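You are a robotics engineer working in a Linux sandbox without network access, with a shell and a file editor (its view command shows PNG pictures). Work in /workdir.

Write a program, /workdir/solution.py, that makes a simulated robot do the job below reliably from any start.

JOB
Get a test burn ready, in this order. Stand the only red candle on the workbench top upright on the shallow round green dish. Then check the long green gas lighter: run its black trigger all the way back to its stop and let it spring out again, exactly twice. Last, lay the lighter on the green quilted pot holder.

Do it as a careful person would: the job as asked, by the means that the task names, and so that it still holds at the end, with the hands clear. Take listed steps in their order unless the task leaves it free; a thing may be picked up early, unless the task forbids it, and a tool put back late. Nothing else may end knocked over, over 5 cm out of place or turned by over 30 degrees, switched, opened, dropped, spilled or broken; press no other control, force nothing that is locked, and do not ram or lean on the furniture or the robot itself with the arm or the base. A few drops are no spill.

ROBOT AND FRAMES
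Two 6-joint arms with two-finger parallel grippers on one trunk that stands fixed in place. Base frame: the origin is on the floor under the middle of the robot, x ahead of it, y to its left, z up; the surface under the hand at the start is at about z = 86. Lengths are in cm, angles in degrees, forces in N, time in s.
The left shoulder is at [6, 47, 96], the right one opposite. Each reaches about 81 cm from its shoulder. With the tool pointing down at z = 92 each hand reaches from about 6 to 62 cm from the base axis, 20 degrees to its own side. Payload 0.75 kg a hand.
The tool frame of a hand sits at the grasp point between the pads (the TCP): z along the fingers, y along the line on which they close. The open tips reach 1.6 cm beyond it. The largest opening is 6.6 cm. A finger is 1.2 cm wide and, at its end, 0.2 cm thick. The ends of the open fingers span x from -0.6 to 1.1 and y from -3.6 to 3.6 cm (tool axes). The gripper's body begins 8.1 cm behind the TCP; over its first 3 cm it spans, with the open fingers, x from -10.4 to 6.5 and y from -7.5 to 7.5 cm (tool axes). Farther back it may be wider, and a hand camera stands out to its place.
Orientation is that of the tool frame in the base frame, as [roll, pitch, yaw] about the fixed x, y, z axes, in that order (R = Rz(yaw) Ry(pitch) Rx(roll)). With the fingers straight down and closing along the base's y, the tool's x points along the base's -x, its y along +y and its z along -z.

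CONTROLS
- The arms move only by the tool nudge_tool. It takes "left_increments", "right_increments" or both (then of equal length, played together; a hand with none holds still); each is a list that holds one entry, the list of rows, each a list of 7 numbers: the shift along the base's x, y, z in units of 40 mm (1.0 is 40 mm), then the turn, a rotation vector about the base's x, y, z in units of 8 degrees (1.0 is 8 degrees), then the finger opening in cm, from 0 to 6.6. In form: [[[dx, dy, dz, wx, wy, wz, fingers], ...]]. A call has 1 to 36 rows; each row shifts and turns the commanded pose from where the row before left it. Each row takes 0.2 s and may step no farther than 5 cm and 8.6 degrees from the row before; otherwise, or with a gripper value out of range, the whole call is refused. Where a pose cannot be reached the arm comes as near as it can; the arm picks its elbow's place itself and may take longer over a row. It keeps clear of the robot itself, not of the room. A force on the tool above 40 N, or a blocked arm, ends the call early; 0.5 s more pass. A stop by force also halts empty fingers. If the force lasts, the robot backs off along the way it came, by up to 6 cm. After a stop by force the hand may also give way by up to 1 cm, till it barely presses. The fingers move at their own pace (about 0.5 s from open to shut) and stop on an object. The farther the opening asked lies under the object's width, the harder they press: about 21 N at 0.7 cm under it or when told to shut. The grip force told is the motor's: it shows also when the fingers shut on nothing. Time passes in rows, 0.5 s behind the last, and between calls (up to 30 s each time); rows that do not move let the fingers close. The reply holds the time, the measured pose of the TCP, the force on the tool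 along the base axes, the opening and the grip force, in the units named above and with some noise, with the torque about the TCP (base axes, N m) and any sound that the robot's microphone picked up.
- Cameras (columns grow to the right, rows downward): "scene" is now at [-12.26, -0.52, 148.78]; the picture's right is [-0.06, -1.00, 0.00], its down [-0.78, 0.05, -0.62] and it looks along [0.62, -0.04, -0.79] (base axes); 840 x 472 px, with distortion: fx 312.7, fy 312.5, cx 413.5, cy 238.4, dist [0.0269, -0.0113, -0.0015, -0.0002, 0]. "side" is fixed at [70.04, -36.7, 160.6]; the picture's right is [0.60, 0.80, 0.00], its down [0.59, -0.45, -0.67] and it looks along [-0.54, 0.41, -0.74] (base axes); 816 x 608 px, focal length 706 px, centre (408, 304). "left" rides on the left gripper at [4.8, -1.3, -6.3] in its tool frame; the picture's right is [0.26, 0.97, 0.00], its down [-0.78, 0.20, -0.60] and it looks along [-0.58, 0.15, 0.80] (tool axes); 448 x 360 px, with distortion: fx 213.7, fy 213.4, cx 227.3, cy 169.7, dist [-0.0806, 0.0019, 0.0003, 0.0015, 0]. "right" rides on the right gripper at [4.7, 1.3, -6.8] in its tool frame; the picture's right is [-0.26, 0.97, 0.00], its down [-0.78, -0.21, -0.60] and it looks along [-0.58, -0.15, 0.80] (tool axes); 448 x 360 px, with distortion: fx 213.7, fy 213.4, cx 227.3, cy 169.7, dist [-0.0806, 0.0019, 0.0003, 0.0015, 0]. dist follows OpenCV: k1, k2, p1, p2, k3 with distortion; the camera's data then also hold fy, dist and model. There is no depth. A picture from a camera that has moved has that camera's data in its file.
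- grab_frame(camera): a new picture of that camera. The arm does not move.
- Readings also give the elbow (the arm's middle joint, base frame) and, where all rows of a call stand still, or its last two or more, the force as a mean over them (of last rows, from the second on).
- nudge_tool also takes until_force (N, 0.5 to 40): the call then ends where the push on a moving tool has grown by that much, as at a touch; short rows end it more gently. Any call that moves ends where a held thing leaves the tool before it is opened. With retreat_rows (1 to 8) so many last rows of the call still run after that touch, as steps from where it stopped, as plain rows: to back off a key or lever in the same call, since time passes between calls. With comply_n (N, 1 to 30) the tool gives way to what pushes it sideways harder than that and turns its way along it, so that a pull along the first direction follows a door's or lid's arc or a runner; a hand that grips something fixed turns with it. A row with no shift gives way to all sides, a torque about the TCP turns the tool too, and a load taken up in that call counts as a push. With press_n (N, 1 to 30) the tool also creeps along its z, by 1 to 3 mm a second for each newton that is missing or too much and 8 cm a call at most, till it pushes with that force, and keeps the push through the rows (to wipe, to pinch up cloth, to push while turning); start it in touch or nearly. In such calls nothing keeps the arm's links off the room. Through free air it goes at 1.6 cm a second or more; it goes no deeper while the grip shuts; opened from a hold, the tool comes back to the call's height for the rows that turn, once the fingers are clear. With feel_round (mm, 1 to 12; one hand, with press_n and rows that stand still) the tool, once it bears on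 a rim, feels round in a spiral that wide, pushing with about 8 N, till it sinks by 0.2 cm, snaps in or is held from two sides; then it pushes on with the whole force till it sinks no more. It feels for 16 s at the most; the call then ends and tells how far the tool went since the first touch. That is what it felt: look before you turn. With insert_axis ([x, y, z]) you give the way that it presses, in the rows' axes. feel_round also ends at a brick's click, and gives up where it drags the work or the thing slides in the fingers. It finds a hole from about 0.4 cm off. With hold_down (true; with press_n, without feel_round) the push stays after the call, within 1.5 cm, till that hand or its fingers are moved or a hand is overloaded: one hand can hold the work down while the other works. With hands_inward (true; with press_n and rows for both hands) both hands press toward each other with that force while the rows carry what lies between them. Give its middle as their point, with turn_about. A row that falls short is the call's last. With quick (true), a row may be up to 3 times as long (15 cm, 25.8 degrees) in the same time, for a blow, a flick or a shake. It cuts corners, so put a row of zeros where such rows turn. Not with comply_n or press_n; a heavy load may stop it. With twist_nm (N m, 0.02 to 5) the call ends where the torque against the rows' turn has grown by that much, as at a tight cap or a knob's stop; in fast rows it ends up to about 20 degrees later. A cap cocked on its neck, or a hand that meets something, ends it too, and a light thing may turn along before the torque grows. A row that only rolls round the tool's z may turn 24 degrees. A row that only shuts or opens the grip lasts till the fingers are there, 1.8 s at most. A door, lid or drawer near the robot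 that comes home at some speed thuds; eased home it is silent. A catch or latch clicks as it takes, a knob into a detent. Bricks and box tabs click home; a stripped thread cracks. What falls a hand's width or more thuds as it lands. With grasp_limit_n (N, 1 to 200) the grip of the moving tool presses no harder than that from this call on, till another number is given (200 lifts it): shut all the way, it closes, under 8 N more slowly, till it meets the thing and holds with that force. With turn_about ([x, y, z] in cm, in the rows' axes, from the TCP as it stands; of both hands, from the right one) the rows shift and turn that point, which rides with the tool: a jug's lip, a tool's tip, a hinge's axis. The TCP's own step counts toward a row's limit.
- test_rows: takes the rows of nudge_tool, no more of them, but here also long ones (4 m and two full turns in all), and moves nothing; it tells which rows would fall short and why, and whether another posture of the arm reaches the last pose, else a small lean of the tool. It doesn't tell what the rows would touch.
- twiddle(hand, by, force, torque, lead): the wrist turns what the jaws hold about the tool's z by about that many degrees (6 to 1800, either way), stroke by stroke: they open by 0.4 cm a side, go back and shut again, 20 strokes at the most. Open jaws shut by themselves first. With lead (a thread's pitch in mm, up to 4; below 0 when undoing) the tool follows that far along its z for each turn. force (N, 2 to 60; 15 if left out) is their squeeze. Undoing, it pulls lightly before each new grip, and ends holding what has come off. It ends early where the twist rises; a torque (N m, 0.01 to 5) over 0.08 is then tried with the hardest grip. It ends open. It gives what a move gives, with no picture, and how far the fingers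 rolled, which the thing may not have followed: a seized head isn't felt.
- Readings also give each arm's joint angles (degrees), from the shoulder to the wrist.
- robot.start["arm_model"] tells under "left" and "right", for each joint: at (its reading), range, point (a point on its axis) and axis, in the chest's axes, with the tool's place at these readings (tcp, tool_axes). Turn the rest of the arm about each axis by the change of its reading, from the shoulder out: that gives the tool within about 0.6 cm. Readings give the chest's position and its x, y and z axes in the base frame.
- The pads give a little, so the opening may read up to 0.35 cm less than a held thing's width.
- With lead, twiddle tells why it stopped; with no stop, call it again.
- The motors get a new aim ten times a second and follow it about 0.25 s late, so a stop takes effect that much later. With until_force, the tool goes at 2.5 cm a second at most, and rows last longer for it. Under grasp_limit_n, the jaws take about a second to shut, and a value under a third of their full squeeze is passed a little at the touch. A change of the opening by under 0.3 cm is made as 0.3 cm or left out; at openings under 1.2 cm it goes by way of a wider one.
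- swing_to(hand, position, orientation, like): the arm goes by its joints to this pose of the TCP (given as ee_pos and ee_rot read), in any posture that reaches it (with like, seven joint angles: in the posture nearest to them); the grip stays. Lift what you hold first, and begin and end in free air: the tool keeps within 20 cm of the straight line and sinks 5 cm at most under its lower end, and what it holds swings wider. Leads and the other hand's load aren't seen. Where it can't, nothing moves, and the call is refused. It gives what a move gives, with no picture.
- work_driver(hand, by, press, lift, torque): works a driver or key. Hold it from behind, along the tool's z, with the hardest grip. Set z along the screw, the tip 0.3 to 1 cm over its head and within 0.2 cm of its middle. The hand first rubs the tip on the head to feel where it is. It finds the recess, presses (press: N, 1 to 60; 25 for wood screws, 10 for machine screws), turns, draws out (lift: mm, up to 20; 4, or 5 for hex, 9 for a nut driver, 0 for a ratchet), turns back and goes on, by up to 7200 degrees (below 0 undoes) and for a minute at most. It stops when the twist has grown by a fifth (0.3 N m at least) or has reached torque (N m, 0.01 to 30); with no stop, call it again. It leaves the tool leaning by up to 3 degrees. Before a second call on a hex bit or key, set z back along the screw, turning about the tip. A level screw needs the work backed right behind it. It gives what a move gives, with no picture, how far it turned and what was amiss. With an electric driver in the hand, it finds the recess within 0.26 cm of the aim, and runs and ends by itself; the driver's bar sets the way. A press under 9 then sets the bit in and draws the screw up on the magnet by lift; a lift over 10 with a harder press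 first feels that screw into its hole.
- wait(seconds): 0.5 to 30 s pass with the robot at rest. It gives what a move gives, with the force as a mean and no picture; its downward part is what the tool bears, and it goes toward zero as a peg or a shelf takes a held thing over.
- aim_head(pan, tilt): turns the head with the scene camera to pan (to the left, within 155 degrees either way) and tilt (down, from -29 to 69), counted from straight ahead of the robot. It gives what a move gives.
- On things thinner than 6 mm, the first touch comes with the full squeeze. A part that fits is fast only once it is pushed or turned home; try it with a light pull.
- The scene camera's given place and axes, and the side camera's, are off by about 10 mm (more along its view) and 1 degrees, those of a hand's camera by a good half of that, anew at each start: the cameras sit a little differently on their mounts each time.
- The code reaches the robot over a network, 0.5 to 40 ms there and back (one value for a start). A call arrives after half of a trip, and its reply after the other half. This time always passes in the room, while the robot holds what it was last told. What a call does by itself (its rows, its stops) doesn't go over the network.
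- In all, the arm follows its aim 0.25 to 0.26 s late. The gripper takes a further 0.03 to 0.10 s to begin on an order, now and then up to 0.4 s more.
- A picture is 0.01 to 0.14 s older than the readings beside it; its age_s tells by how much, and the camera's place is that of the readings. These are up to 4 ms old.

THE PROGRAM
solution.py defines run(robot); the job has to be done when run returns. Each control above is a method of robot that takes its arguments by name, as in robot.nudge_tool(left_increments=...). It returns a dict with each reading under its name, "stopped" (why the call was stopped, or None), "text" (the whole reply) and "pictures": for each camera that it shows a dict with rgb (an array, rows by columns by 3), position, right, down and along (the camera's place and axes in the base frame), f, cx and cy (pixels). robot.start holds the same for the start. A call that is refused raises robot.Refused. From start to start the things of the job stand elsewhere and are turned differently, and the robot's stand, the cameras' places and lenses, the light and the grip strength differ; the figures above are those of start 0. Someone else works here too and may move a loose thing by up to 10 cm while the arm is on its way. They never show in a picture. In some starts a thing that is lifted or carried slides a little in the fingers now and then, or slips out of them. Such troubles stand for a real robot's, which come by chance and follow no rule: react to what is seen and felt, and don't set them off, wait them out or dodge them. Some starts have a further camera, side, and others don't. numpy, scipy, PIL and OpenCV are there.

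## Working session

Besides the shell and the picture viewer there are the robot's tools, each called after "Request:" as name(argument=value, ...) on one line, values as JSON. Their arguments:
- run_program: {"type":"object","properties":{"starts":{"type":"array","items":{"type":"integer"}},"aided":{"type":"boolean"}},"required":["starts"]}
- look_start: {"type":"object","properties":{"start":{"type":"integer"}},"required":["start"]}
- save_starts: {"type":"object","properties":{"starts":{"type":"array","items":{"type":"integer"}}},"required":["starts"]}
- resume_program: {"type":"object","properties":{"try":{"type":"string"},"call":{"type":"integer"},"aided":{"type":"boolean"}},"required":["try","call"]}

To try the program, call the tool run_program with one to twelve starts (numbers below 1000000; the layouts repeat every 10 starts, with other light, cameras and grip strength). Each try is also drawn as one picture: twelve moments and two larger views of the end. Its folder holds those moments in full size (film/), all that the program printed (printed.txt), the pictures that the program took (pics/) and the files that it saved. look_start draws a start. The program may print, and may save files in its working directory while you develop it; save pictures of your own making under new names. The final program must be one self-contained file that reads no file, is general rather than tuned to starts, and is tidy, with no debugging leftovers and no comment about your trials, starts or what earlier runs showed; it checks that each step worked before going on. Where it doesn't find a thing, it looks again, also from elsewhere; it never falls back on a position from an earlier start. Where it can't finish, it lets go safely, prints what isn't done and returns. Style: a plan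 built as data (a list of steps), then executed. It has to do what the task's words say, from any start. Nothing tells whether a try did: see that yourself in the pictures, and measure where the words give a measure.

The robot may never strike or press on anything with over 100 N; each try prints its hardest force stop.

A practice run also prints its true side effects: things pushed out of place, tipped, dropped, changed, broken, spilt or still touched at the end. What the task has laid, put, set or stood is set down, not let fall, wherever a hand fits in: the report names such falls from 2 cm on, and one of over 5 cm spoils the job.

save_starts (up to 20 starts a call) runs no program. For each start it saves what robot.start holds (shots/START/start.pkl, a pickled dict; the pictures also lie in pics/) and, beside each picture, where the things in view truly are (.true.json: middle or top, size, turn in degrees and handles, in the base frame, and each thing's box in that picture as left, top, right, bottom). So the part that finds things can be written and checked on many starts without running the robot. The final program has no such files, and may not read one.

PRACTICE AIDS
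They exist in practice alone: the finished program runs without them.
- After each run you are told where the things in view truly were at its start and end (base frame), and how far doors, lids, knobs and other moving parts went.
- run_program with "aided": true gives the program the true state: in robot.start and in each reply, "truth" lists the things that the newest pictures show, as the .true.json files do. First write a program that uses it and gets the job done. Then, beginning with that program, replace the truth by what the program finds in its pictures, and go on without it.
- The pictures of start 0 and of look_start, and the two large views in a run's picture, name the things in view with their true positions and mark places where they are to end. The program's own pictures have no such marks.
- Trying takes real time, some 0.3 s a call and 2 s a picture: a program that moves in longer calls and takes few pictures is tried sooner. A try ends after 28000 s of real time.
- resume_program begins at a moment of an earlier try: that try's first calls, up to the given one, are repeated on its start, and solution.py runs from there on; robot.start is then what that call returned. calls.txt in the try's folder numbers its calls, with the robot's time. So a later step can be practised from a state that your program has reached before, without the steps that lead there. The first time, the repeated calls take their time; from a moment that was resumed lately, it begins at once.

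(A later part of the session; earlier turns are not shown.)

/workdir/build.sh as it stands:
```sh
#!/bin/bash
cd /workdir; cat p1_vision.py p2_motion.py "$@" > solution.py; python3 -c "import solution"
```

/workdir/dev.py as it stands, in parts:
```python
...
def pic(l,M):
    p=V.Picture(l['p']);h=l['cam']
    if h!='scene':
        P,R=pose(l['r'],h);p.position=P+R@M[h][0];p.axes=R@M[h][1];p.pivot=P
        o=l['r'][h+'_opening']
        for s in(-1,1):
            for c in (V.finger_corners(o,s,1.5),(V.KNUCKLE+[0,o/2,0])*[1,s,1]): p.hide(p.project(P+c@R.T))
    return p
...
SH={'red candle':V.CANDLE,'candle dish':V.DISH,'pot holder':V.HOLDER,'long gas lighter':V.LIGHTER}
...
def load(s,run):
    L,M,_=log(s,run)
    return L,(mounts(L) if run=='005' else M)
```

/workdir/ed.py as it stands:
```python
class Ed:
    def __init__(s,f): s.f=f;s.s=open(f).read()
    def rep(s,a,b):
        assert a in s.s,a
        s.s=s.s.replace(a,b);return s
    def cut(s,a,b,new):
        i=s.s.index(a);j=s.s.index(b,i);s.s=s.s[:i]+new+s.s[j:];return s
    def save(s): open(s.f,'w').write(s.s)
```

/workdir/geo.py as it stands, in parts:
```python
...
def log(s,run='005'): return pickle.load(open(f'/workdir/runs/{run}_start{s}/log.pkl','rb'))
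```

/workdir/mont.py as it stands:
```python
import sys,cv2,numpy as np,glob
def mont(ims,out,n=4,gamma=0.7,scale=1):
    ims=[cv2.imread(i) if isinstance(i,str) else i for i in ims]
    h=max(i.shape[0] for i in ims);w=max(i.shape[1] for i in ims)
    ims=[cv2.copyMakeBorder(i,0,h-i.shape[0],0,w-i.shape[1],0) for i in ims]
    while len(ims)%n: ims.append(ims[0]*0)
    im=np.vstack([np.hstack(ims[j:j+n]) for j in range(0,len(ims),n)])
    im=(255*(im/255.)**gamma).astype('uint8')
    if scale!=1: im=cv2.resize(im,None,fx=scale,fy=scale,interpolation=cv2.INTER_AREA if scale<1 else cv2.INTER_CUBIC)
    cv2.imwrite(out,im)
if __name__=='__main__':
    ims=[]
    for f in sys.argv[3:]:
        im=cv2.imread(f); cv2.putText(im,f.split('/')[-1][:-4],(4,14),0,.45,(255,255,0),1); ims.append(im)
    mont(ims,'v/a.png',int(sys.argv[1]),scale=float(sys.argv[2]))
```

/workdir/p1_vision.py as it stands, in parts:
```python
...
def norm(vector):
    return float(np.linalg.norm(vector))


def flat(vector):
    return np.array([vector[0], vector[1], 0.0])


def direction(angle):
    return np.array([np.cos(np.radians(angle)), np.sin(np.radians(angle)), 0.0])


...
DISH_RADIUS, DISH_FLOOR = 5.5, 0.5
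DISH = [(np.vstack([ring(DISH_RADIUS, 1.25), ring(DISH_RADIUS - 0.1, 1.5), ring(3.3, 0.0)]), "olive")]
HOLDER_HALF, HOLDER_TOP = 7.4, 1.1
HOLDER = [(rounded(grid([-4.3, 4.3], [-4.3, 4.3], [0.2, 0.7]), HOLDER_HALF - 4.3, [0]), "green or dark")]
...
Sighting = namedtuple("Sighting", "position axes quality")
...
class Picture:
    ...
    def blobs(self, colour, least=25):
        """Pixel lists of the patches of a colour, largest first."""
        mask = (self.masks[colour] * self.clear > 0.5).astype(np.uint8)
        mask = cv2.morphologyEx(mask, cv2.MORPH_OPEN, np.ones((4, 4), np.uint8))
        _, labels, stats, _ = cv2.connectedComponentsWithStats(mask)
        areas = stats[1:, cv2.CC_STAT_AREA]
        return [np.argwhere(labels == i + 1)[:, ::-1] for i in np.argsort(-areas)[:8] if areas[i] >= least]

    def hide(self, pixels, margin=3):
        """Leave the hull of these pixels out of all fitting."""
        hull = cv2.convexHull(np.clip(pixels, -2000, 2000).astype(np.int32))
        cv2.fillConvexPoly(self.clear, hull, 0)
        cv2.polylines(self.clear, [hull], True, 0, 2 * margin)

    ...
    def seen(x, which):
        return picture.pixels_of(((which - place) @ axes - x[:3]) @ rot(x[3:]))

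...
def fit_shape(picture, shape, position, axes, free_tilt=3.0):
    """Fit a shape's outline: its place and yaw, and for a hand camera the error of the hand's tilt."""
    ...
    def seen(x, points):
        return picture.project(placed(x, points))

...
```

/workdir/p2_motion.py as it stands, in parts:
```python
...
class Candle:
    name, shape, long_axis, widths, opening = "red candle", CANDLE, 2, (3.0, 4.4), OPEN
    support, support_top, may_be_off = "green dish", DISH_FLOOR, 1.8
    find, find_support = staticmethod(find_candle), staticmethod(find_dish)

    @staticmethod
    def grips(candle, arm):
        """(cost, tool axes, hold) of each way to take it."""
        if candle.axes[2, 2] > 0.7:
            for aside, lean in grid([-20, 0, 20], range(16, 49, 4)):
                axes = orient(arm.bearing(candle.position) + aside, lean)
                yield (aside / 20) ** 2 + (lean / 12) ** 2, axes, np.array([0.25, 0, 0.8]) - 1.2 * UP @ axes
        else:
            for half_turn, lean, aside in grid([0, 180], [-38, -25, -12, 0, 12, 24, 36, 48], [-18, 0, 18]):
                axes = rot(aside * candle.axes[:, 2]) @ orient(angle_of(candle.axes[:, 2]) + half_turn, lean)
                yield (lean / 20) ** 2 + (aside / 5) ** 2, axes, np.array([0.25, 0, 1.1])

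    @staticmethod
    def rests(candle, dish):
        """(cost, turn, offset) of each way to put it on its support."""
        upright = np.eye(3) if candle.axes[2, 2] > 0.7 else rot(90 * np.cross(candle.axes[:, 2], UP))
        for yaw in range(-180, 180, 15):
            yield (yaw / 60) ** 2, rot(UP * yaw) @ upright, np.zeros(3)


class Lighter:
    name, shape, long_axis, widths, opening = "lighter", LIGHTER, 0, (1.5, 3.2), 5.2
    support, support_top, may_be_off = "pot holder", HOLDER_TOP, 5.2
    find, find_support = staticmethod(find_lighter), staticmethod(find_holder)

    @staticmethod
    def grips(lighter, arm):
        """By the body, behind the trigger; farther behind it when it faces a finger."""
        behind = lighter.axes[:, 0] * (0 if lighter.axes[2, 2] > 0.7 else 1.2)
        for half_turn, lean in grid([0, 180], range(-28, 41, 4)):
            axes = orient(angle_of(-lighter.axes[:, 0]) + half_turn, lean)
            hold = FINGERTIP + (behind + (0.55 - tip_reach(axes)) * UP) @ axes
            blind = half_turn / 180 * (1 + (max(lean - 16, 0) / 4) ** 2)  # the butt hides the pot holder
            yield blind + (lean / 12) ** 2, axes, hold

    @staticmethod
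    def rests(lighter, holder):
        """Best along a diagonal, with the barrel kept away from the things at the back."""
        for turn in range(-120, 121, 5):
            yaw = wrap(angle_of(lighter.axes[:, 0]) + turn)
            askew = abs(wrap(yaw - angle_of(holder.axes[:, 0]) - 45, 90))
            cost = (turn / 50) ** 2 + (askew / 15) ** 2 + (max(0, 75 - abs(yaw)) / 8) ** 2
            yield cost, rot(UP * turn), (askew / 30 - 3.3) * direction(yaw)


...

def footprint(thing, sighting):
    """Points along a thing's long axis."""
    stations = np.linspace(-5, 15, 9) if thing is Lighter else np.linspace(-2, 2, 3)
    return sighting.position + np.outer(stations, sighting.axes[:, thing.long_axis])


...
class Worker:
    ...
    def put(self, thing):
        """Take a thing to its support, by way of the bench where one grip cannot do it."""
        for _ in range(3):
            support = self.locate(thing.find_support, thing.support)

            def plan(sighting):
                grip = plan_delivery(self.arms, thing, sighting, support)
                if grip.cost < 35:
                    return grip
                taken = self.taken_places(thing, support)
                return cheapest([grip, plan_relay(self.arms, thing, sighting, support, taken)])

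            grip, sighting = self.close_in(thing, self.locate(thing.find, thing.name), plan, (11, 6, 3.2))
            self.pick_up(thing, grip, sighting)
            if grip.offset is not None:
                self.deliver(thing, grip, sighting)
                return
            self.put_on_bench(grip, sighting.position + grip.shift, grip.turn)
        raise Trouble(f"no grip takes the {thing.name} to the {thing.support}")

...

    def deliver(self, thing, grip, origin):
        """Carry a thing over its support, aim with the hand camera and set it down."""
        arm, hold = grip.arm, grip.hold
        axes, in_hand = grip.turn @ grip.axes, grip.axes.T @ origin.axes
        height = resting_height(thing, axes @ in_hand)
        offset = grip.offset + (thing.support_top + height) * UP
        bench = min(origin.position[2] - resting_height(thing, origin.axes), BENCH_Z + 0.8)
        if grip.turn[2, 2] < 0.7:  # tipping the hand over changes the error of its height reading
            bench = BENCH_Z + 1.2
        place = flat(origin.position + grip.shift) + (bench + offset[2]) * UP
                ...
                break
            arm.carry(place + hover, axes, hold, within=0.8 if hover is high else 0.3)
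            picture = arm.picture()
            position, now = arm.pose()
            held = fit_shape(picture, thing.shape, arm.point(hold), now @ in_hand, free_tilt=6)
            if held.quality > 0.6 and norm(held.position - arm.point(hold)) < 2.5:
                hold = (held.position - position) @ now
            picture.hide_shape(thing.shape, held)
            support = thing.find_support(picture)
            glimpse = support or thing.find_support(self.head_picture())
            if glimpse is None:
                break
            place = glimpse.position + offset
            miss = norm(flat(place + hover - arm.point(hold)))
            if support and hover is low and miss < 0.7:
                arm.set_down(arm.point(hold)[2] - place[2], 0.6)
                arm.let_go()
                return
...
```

```bash
cd /workdir && sed -n 1,95p runs/018_start49/out.txt | cut -c1-210; tail -1 runs/018_start49/out.txt
```

```text
STEP stand the red candle on the dish
1 locate/park/park l 13  [29.72, 65.59, 106.35] [-178.9, -0.1, 179.8] [-8.9, -6.9, -5.9] 6.59 | [46.7, 9.1, 89.2] 27.0 0 -0.0 
2 PIC 0 locate/park/park left
3 locate/park/park r 16  [29.71, -59.87, 106.72] [178.6, -0.5, -179.8] [-8.2, 5.2, -5.5] 6.59 | [46.7, 9.1, 89.2] 27.0 0 -0.0 
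4 PIC 1 locate/park/park right
6 PIC 2 locate scene
   FIND candle dish q 0.91 [36.74, -13.9, 86.0] x [0.94, -0.33, 0.0] z [-0.0, 0.0, 1.0] err [-0.16, -0.1, 0.0]
7 PIC 3 locate scene
   FIND red candle q 1.0 [47.44, 9.42, 88.6] x [1.0, 0.0, 0.0] z [-0.0, -0.0, 1.0] err [0.74, 0.32, -0.0]
   PLAN red candle 20.76 right head 53.71 lean 48.0 roll 0.0 turn [0.0, 0.0, 15.0] [-10.7, -23.32, 0.0] [0.0, 0.0, 0.0]
8 close_in r 21  [41.51, 0.63, 98.2] [-179.7, 47.1, -126.4] [-7.9, -11.9, 0.2] 6.59 | [46.7, 9.1, 89.2] 27.0 0 -0.0 
9 close_in r 2  [41.75, 1.68, 96.95] [-179.8, 48.9, -126.0] [3.3, 1.9, 6.2] 6.59 | [46.7, 9.1, 89.2] 27.0 0 -0.0 
10 PIC 4 close_in right
   FIND red candle q 0.99 [47.61, 7.94, 88.15] x [0.99, 0.08, -0.07] z [0.08, -0.06, 0.99] err [0.91, -1.16, -0.45]
11 close_in r 4  [43.75, 3.22, 92.53] [179.6, 47.6, -126.4] [-10.6, -12.6, 1.2] 6.59 | [46.7, 9.1, 89.2] 27.0 0 -0.0 
12 close_in r 1  [44.32, 3.49, 93.26] [179.8, 48.1, -126.4] [-11.5, -14.0, -0.4] 6.59 | [46.7, 9.1, 89.2] 27.0 0 -0.0 
13 PIC 5 close_in right
   FIT q 0.92 [0.27, -0.04, 0.25]
14 close_in r 2  [45.9, 5.24, 91.96] [-179.9, 48.0, -126.2] [-12.4, -15.2, -0.1] 6.59 | [46.7, 9.1, 89.2] 27.0 0 -0.0 
15 PIC 6 close_in right
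   FIT q 0.91 [-0.06, 0.09, 0.08]
16 pick_up r 1  [46.37, 5.82, 91.65] [-179.5, 48.0, -125.8] [-11.2, -16.3, -1.2] 6.59 | [46.7, 9.1, 89.2] 27.0 0 -0.0 
17 pick_up r 4  [47.75, 7.58, 90.33] [-179.9, 47.9, -126.6] [-13.8, -18.2, 0.6] 6.59 | [46.7, 9.1, 89.2] 27.0 0 -0.0 
18 pick_up r 1  [47.58, 7.76, 90.29] [179.3, 47.9, -126.7] [-2.1, -2.6, 2.7] 6.59 | [46.7, 9.1, 89.2] 27.0 0 -0.0 
19 PIC 7 pick_up right
   FIT q 0.79 [-0.07, 0.06, 0.15]
20 pick_up/grip r 1  [47.69, 7.67, 90.27] [180.0, 47.8, -126.4] [-1.7, -3.0, 1.4] 3.74 | [46.8, 9.0, 89.2] 27.0 0 -0.0 
21 pick_up r 4  [47.46, 7.49, 90.61] [179.8, 45.6, -126.6] [-0.2, 0.0, -9.5] 3.74 | [46.6, 8.8, 89.5] 26.0 2 -0.0 
22 pick_up r 4  [47.62, 7.83, 93.6] [179.9, 47.8, -126.0] [-0.2, -1.2, -7.7] 3.74 | [46.8, 9.2, 92.5] 27.0 0 -0.0 
23 deliver r 3  [45.82, 4.34, 94.72] [179.4, 48.2, -124.3] [14.2, 18.0, -1.8] 3.74 | [45.0, 5.6, 93.6] 29.0 0 -0.0 
24 deliver r 7  [42.35, -4.03, 94.78] [179.4, 48.3, -119.9] [12.3, 12.8, -2.9] 3.72 | [41.6, -3.0, 93.4] 33.0 1 -0.0 
25 deliver r 6  [39.02, -12.0, 94.84] [-179.9, 48.4, -115.4] [9.3, 10.9, -4.7] 3.72 | [38.3, -11.3, 93.1] 37.0 2 -0.0 
26 deliver r 6  [35.35, -19.94, 94.77] [179.8, 48.5, -111.5] [10.8, 8.3, -3.2] 3.72 | [34.6, -19.5, 92.8] 42.0 3 -0.0 
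27 PIC 8 deliver right
   FIT q 0.89 [-0.12, -0.07, 0.28]
   FIND candle dish NONE [36.9, -13.8, 86.0]
28 PIC 9 deliver scene
   FIND candle dish q 0.9 [36.72, -13.69, 86.0] x [0.98, -0.22, 0.0] z [-0.0, -0.0, 1.0] err [-0.18, 0.11, 0.0]
29 deliver r 2  [34.69, -18.58, 94.69] [-179.8, 48.7, -110.9] [-8.4, -7.6, 1.3] 3.72 | [33.9, -18.1, 92.7] 42.0 3 -0.0 
30 deliver r 1  [35.13, -18.13, 94.1] [180.0, 48.1, -111.5] [-8.1, -8.2, 0.9] 3.72 | [34.3, -17.6, 92.2] 42.0 3 -0.0 
31 PIC 10 deliver right
   FIT q 0.97 [0.01, 0.0, -0.0]
   FIND candle dish q 0.95 [37.51, -13.99, 86.91] x [1.0, 0.04, -0.08] z [0.08, -0.06, 0.99] err [0.61, -0.19, 0.91]
32 deliver r 4  [37.51, -14.33, 93.1] [-180.0, 48.1, -111.3] [-8.6, -7.8, 0.4] 3.72 | [36.6, -13.7, 91.2] 42.0 3 -0.0 
33 PIC 11 deliver right
   FIT q 0.97 [0.01, -0.0, 0.0]
   FIND candle dish NONE [36.9, -13.8, 86.0]
34 PIC 12 deliver scene
   FIND candle dish q 0.64 [37.07, -13.7, 86.0] x [1.0, 0.09, -0.0] z [0.0, 0.0, 1.0] err [0.17, 0.1, -0.0]
35 deliver r 3  [35.66, -17.81, 93.4] [179.7, 47.3, -111.5] [9.6, 7.9, -5.0] 3.72 | [34.8, -17.3, 91.5] 42.0 4 -0.0 
36 PIC 13 deliver right
   FIT q 0.99 [-0.0, 0.01, -0.01]
   FIND candle dish q 0.96 [37.54, -14.06, 86.9] x [0.99, 0.12, -0.08] z [0.08, -0.06, 0.99] err [0.64, -0.26, 0.9]
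37 deliver r 3  [37.18, -14.78, 93.84] [-179.8, 48.1, -111.0] [-7.1, -7.7, 0.9] 3.72 | [36.4, -14.2, 92.0] 42.0 3 -0.0 
38 deliver r 1  [37.51, -14.45, 93.24] [-180.0, 48.5, -111.5] [-8.2, -8.4, 2.6] 3.72 | [36.7, -13.8, 91.4] 42.0 3 -0.0 
39 PIC 14 deliver right
   FIT q 0.99 [0.0, -0.01, 0.01]
   FIND candle dish NONE [36.9, -13.8, 86.0]
40 PIC 15 deliver scene
   FIND candle dish q 0.66 [36.98, -13.64, 86.0] x [1.0, 0.08, -0.0] z [0.0, 0.0, 1.0] err [0.08, 0.16, -0.0]
41 deliver r 3  [35.65, -17.61, 93.35] [179.8, 47.2, -111.6] [8.8, 9.4, -4.7] 3.72 | [34.8, -17.1, 91.4] 42.0 4 -0.0 
42 deliver r 1  [35.33, -18.17, 94.03] [-179.7, 47.9, -111.1] [9.6, 9.1, -4.7] 3.72 | [34.5, -17.7, 92.1] 42.0 4 -0.0 
43 PIC 16 deliver right
   FIT q 0.99 [-0.0, 0.0, -0.01]
   FIND candle dish q 0.97 [37.51, -14.0, 86.94] x [0.99, 0.1, -0.08] z [0.08, -0.06, 0.99] err [0.61, -0.2, 0.94]
44 deliver r 3  [37.09, -14.75, 93.97] [-180.0, 48.6, -110.9] [-8.2, -8.8, 1.1] 3.72 | [36.3, -14.2, 92.1] 42.0 3 -0.0 
45 deliver r 1  [37.43, -14.27, 93.25] [-179.7, 48.1, -111.3] [-8.6, -8.9, 0.6] 3.72 | [36.6, -13.7, 91.4] 42.0 3 -0.0 
46 PIC 17 deliver right
   FIT q 0.98 [0.0, -0.0, 0.01]
   FIND candle dish NONE [36.9, -13.8, 86.0]
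47 PIC 18 deliver scene
   FIND candle dish q 0.66 [36.89, -13.65, 86.0] x [1.0, 0.04, -0.0] z [0.0, 0.0, 1.0] err [-0.01, 0.15, -0.0]
48 deliver r 4  [35.58, -17.83, 93.42] [179.3, 47.3, -112.1] [8.7, 8.3, -4.4] 3.72 | [34.7, -17.3, 91.5] 41.0 4 -0.0 
49 PIC 19 deliver right
   FIT q 1.0 [0.0, 0.01, -0.02]
   FIND candle dish q 0.97 [37.55, -14.06, 86.88] x [0.99, 0.1, -0.08] z [0.08, -0.06, 0.99] err [0.65, -0.26, 0.88]
50 deliver/put_on_bench r 3  [37.13, -14.26, 94.19] [179.9, 48.1, -113.4] [-8.2, -8.6, 0.4] 3.72 | [36.4, -13.6, 92.4] 40.0 3 -0.0 
51 deliver/put_on_bench r 7  [41.33, -5.81, 93.48] [179.9, 46.6, -119.0] [-9.1, -9.8, 1.1] 3.72 | [40.6, -4.9, 92.0] 34.0 3 -0.0 
52 deliver/put_on_bench r 6  [45.3, 2.33, 93.85] [-179.7, 47.5, -122.9] [-11.1, -13.7, 0.1] 3.72 | [44.5, 3.6, 92.6] 30.0 1 -0.0 
53 deliver/put_on_bench r 4  [47.58, 7.61, 94.05] [-179.9, 48.0, -126.3] [-13.0, -19.4, -2.1] 3.72 | [46.8, 8.9, 93.0] 26.0 1 -0.0 
54 deliver/put_on_bench/set_down r 1  [47.56, 7.71, 93.75] [-179.9, 47.7, -126.3] [-8.4, -13.1, 1.4] 3.72 | [46.8, 9.0, 92.7] 26.0 1 -0.0 
55 deliver/put_on_bench/set_down r 1  [47.64, 7.82, 93.88] [-179.9, 48.3, -126.3] [2.7, 2.7, 5.1] 3.72 | [46.8, 9.1, 92.8] 26.0 1 -0.0 
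56 deliver/put_on_bench/set_down r 1  [47.58, 7.75, 93.59] [-179.9, 48.3, -126.3] [2.7, 4.1, 4.4] 3.72 | [46.8, 9.1, 92.5] 26.0 1 -0.0 
57 deliver/put_on_bench/set_down r 1  [47.54, 7.74, 93.27] [180.0, 48.3, -126.4] [2.9, 4.2, 5.4] 3.72 | [46.7, 9.1, 92.2] 26.0 1 -0.0 
58 deliver/put_on_bench/set_down r 1  [47.48, 7.69, 93.02] [180.0, 48.3, -126.3] [1.8, 3.9, 5.8] 3.72 | [46.6, 9.0, 91.9] 26.0 1 -0.0 
59 deliver/put_on_bench/set_down r 1  [47.48, 7.69, 92.68] [180.0, 48.2, -126.2] [0.1, 1.6, 5.2] 3.72 | [46.6, 9.0, 91.6] 26.0 1 -0.0 
60 deliver/put_on_bench/set_down r 1  [47.52, 7.71, 92.41] [180.0, 48.3, -126.2] [2.4, 4.3, 5.1] 3.72 | [46.7, 9.1, 91.3] 26.0 1 -0.0 
61 deliver/put_on_bench/set_down r 1  [47.54, 7.64, 92.14] [-179.9, 48.3, -126.2] [0.9, 3.4, 5.9] 3.72 | [46.7, 9.0, 91.0] 26.0 1 -0.0 
62 deliver/put_on_bench/set_down r 1  [47.57, 7.6, 91.83] [-179.9, 48.3, -126.1] [2.5, 4.0, 5.2] 3.72 | [46.7, 9.0, 90.7] 27.0 1 -0.0 
63 deliver/put_on_bench/set_down r 1  [47.59, 7.55, 91.63] [-179.9, 48.4, -126.1] [2.0, 2.2, 5.8] 3.72 | [46.7, 8.9, 90.5] 27.0 1 -0.0 
64 deliver/put_on_bench/set_down r 1  [47.63, 7.59, 91.27] [-179.9, 48.4, -126.1] [3.3, 2.7, 4.6] 3.72 | [46.7, 9.0, 90.2] 27.0 1 -0.0 
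65 deliver/put_on_bench/set_down r 1  [47.63, 7.6, 90.93] [-179.9, 48.3, -126.1] [1.6, 1.8, 4.4] 3.72 | [46.7, 9.0, 89.8] 27.0 1 -0.0 
66 deliver/put_on_bench/set_down r 1  [47.62, 7.58, 90.6] [-179.8, 48.3, -126.1] [2.6, 2.7, 5.1] 3.72 | [46.7, 8.9, 89.5] 27.0 1 -0.0 
67 deliver/put_on_bench/set_down r 1  [47.59, 7.54, 90.35] [-179.8, 48.3, -126.1] [2.4, 3.4, 4.8] 3.72 | [46.7, 8.9, 89.2] 27.0 1 -0.0 
68 deliver/put_on_bench/set_down r 1  [47.64, 7.58, 90.27] [-179.8, 48.6, -126.1] [2.8, 3.4, 6.9] 3.72 | [46.7, 9.0, 89.2] 27.0 1 -0.0 
MOUNT [1.0, 1.0]
```

```bash
cd /workdir && cat geo.py | head -30; cat > t12.py <<'E'
from dev import *
import glob,re
# tracks the support in deliver pictures from the previous hand sighting
for d in sorted(sum([glob.glob(f'runs/{r}_start*/log.pkl') for r in sys.argv[1:]],[])):
    run,s=re.match(r'runs/(\d+)_start(\d+)',d).groups();L,M=load(int(s),run)
    last=None;out=[]
    for i,l in enumerate(L):
        if not l['tag'].startswith('deliver'): last=None;continue
        if l['cam']=='scene': continue
        n=[k for k in l['found'] if k in('candle dish','pot holder')][0]
        f=l['found'][n];f=V.Sighting(*f) if f else None
        if last is not None:
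            p=pic(l,M)
            if n=='candle dish':
                b=p.blobs('red')
                if b: p.hide(b[0],3)
            t=V.fit_shape(p,SH[n],last.position,last.axes)
            w=[V.fit_shape(p,SH[n],last.position+4*V.direction(a),last.axes) for a in (0,90,180,270)]
            w=[x.quality for x in w if V.norm(V.flat(x.position-last.position))>2]
            out.append(f"{i}{n[0]} f{f.quality if f else 0:.2f} t{t.quality:.2f} d{V.norm(V.flat(t.position-last.position)):.1f}/{(t.position-last.position)[2]:.1f} w{max(w,default=0):.2f}")
        last=f or last
    print(run,s,' | '.join(out[:7]))
E
python3 t12.py 018 016 011
```

```text
import numpy as np, cv2, pickle, json
from scipy.spatial.transform import Rotation as Rot
np.set_printoptions(precision=2,suppress=True,linewidth=160)
def pose(r,h): return np.array(r[h+'_ee_pos']),Rot.from_euler('xyz',r[h+'_ee_rot'],degrees=True).as_matrix()
def camR(p): 
    u,_,vt=np.linalg.svd(np.array([p['right'],p['down'],p['along']]).T); return u@vt
def projc(p,X):
    X=np.atleast_2d(X);x=X[:,0]/X[:,2];y=X[:,1]/X[:,2]
    k1,k2,p1,p2,k3=p.get('dist',[0]*5);r2=x*x+y*y;s=1+k1*r2+k2*r2**2+k3*r2**3
    return np.c_[p['f']*(x*s+2*p1*x*y+p2*(r2+2*x*x))+p['cx'],p.get('fy',p['f'])*(y*s+p1*(r2+2*y*y)+2*p2*x*y)+p['cy']]
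def proj(p,X): return projc(p,(np.atleast_2d(X)-np.array(p['position']))@camR(p))
def start(i): return pickle.load(open(f'/workdir/shots/{i}/start.pkl','rb'))
def truth(i,c='scene'): return {t['name']:t for t in json.load(open(f'/workdir/shots/{i}/pics/000_{c}.true.json'))['things']}
def log(s,run='005'): return pickle.load(open(f'/workdir/runs/{run}_start{s}/log.pkl','rb'))
011 10 9c f1.00 t0.98 d0.1/-0.0 w0.00 | 27p f0.51 t0.67 d0.2/0.1 w0.00
011 11 9c f0.91 t0.91 d0.2/-0.0 w0.19 | 27p f0.60 t0.71 d0.5/-0.1 w0.27
011 12 11c f0.82 t0.80 d0.3/-0.1 w0.00 | 12c f0.92 t0.92 d0.1/-0.1 w0.23 | 30p f0.96 t0.92 d0.0/-0.1 w0.37
011 13 21c f0.93 t0.93 d0.1/-0.1 w0.31 | 39p f0.76 t0.80 d0.3/0.1 w0.42 | 40p f0.80 t0.80 d0.1/0.1 w0.60
011 14 9c f0.84 t0.88 d0.2/-0.3 w0.00 | 27p f0.58 t0.56 d0.2/-0.1 w0.29 | 28p f0.58 t0.53 d0.3/-0.0 w0.31
011 15 9c f0.80 t0.80 d0.1/-0.1 w0.00 | 27p f0.80 t0.79 d0.0/-0.1 w0.42
011 16 15c f0.80 t0.82 d0.1/0.0 w0.00 | 33p f0.62 t0.69 d0.2/-0.2 w0.51
011 17 11c f0.91 t0.91 d0.1/-0.0 w0.00 | 29p f0.78 t0.78 d0.1/-0.1 w0.33
011 18 13c f0.78 t0.78 d0.2/0.2 w0.00 | 14c f0.82 t0.82 d0.2/-0.0 w0.00 | 32p f0.60 t0.71 d0.1/-0.1 w0.42
011 19 21c f0.93 t0.91 d0.4/-0.3 w0.24 | 39p f0.89 t0.94 d0.1/-0.1 w0.48
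016 21 11c f0.96 t0.89 d0.9/-0.7 w0.00 | 12c f0.83 t0.91 d0.5/-0.1 w0.00 | 37p f0.87 t0.79 d0.7/0.5 w0.44
016 22 17c f0.94 t0.94 d0.0/-0.0 w0.21 | 56p f0.93 t0.87 d0.1/0.2 w0.42 | 57p f0.84 t0.67 d0.4/-0.1 w0.37
016 25 11c f0.89 t0.93 d0.3/-0.0 w0.00 | 12c f0.76 t0.69 d0.2/-0.1 w0.00 | 37p f0.87 t0.58 d1.1/0.4 w0.51 | 38p f0.91 t0.76 d1.1/0.0 w0.47 | 39p f0.92 t0.93 d0.2/0.1 w0.53
016 28 9c f0.93 t0.91 d0.2/-0.0 w0.00 | 34p f0.88 t0.69 d0.8/-0.4 w0.39 | 35p f0.87 t0.56 d0.1/-0.0 w0.36
016 29 17c f0.89 t0.89 d0.2/-0.1 w0.24 | 42p f0.87 t0.69 d1.3/0.6 w0.29 | 43p f0.93 t0.80 d0.5/-0.0 w0.44
018 49 11c f0.00 t0.80 d0.2/-0.2 w0.00 | 13c f0.96 t0.95 d0.1/-0.0 w0.00 | 14c f0.00 t0.78 d0.4/-0.2 w0.27 | 16c f0.97 t0.94 d0.1/0.0 w0.00 | 17c f0.00 t0.78 d0.3/-0.2 w0.00 | 19c f0.97 t0.95 d0.1/-0.0 w0.00 | 29c f0.00 t0.82 d0.3/-0.2 w0.00
```

```bash
cd /workdir && python3 - <<'E'
from ed import Ed
e=Ed('p2_motion.py')
e.rep('support, support_top, may_be_off = "green dish", DISH_FLOOR, 1.8','support, support_shape, support_top, may_be_off = "green dish", DISH, DISH_FLOOR, 1.8')
e.rep('support, support_top, may_be_off = "pot holder", HOLDER_TOP, 5.2','support, support_shape, support_top, may_be_off = "pot holder", HOLDER, HOLDER_TOP, 5.2')
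e.rep('''def footprint(thing, sighting):''','''def confirm(picture, shape, last):
    """A shape of which too little shows to find it, if its outline still fits where it was last seen."""
    again = fit_shape(picture, shape, last.position, last.axes)
    return again if again.quality > 0.55 and norm(flat(again.position - last.position)) < 2 else None


def footprint(thing, sighting):''')
e.rep('self.deliver(thing, grip, sighting)','self.deliver(thing, grip, sighting, support)')
e.rep('''def deliver(self, thing, grip, origin):
        """Carry a thing over its support, aim with the hand camera and set it down."""''','''def deliver(self, thing, grip, origin, glimpse):
        """Carry a thing to where its support was glimpsed, aim with the hand camera and set it down."""''')
e.rep('''            support = thing.find_support(picture)
            glimpse =''','''            support = thing.find_support(picture) or confirm(picture, thing.support_shape, glimpse)
            glimpse =''')
e.save()
E
./build.sh shim.py
```

```text
(no output)
```

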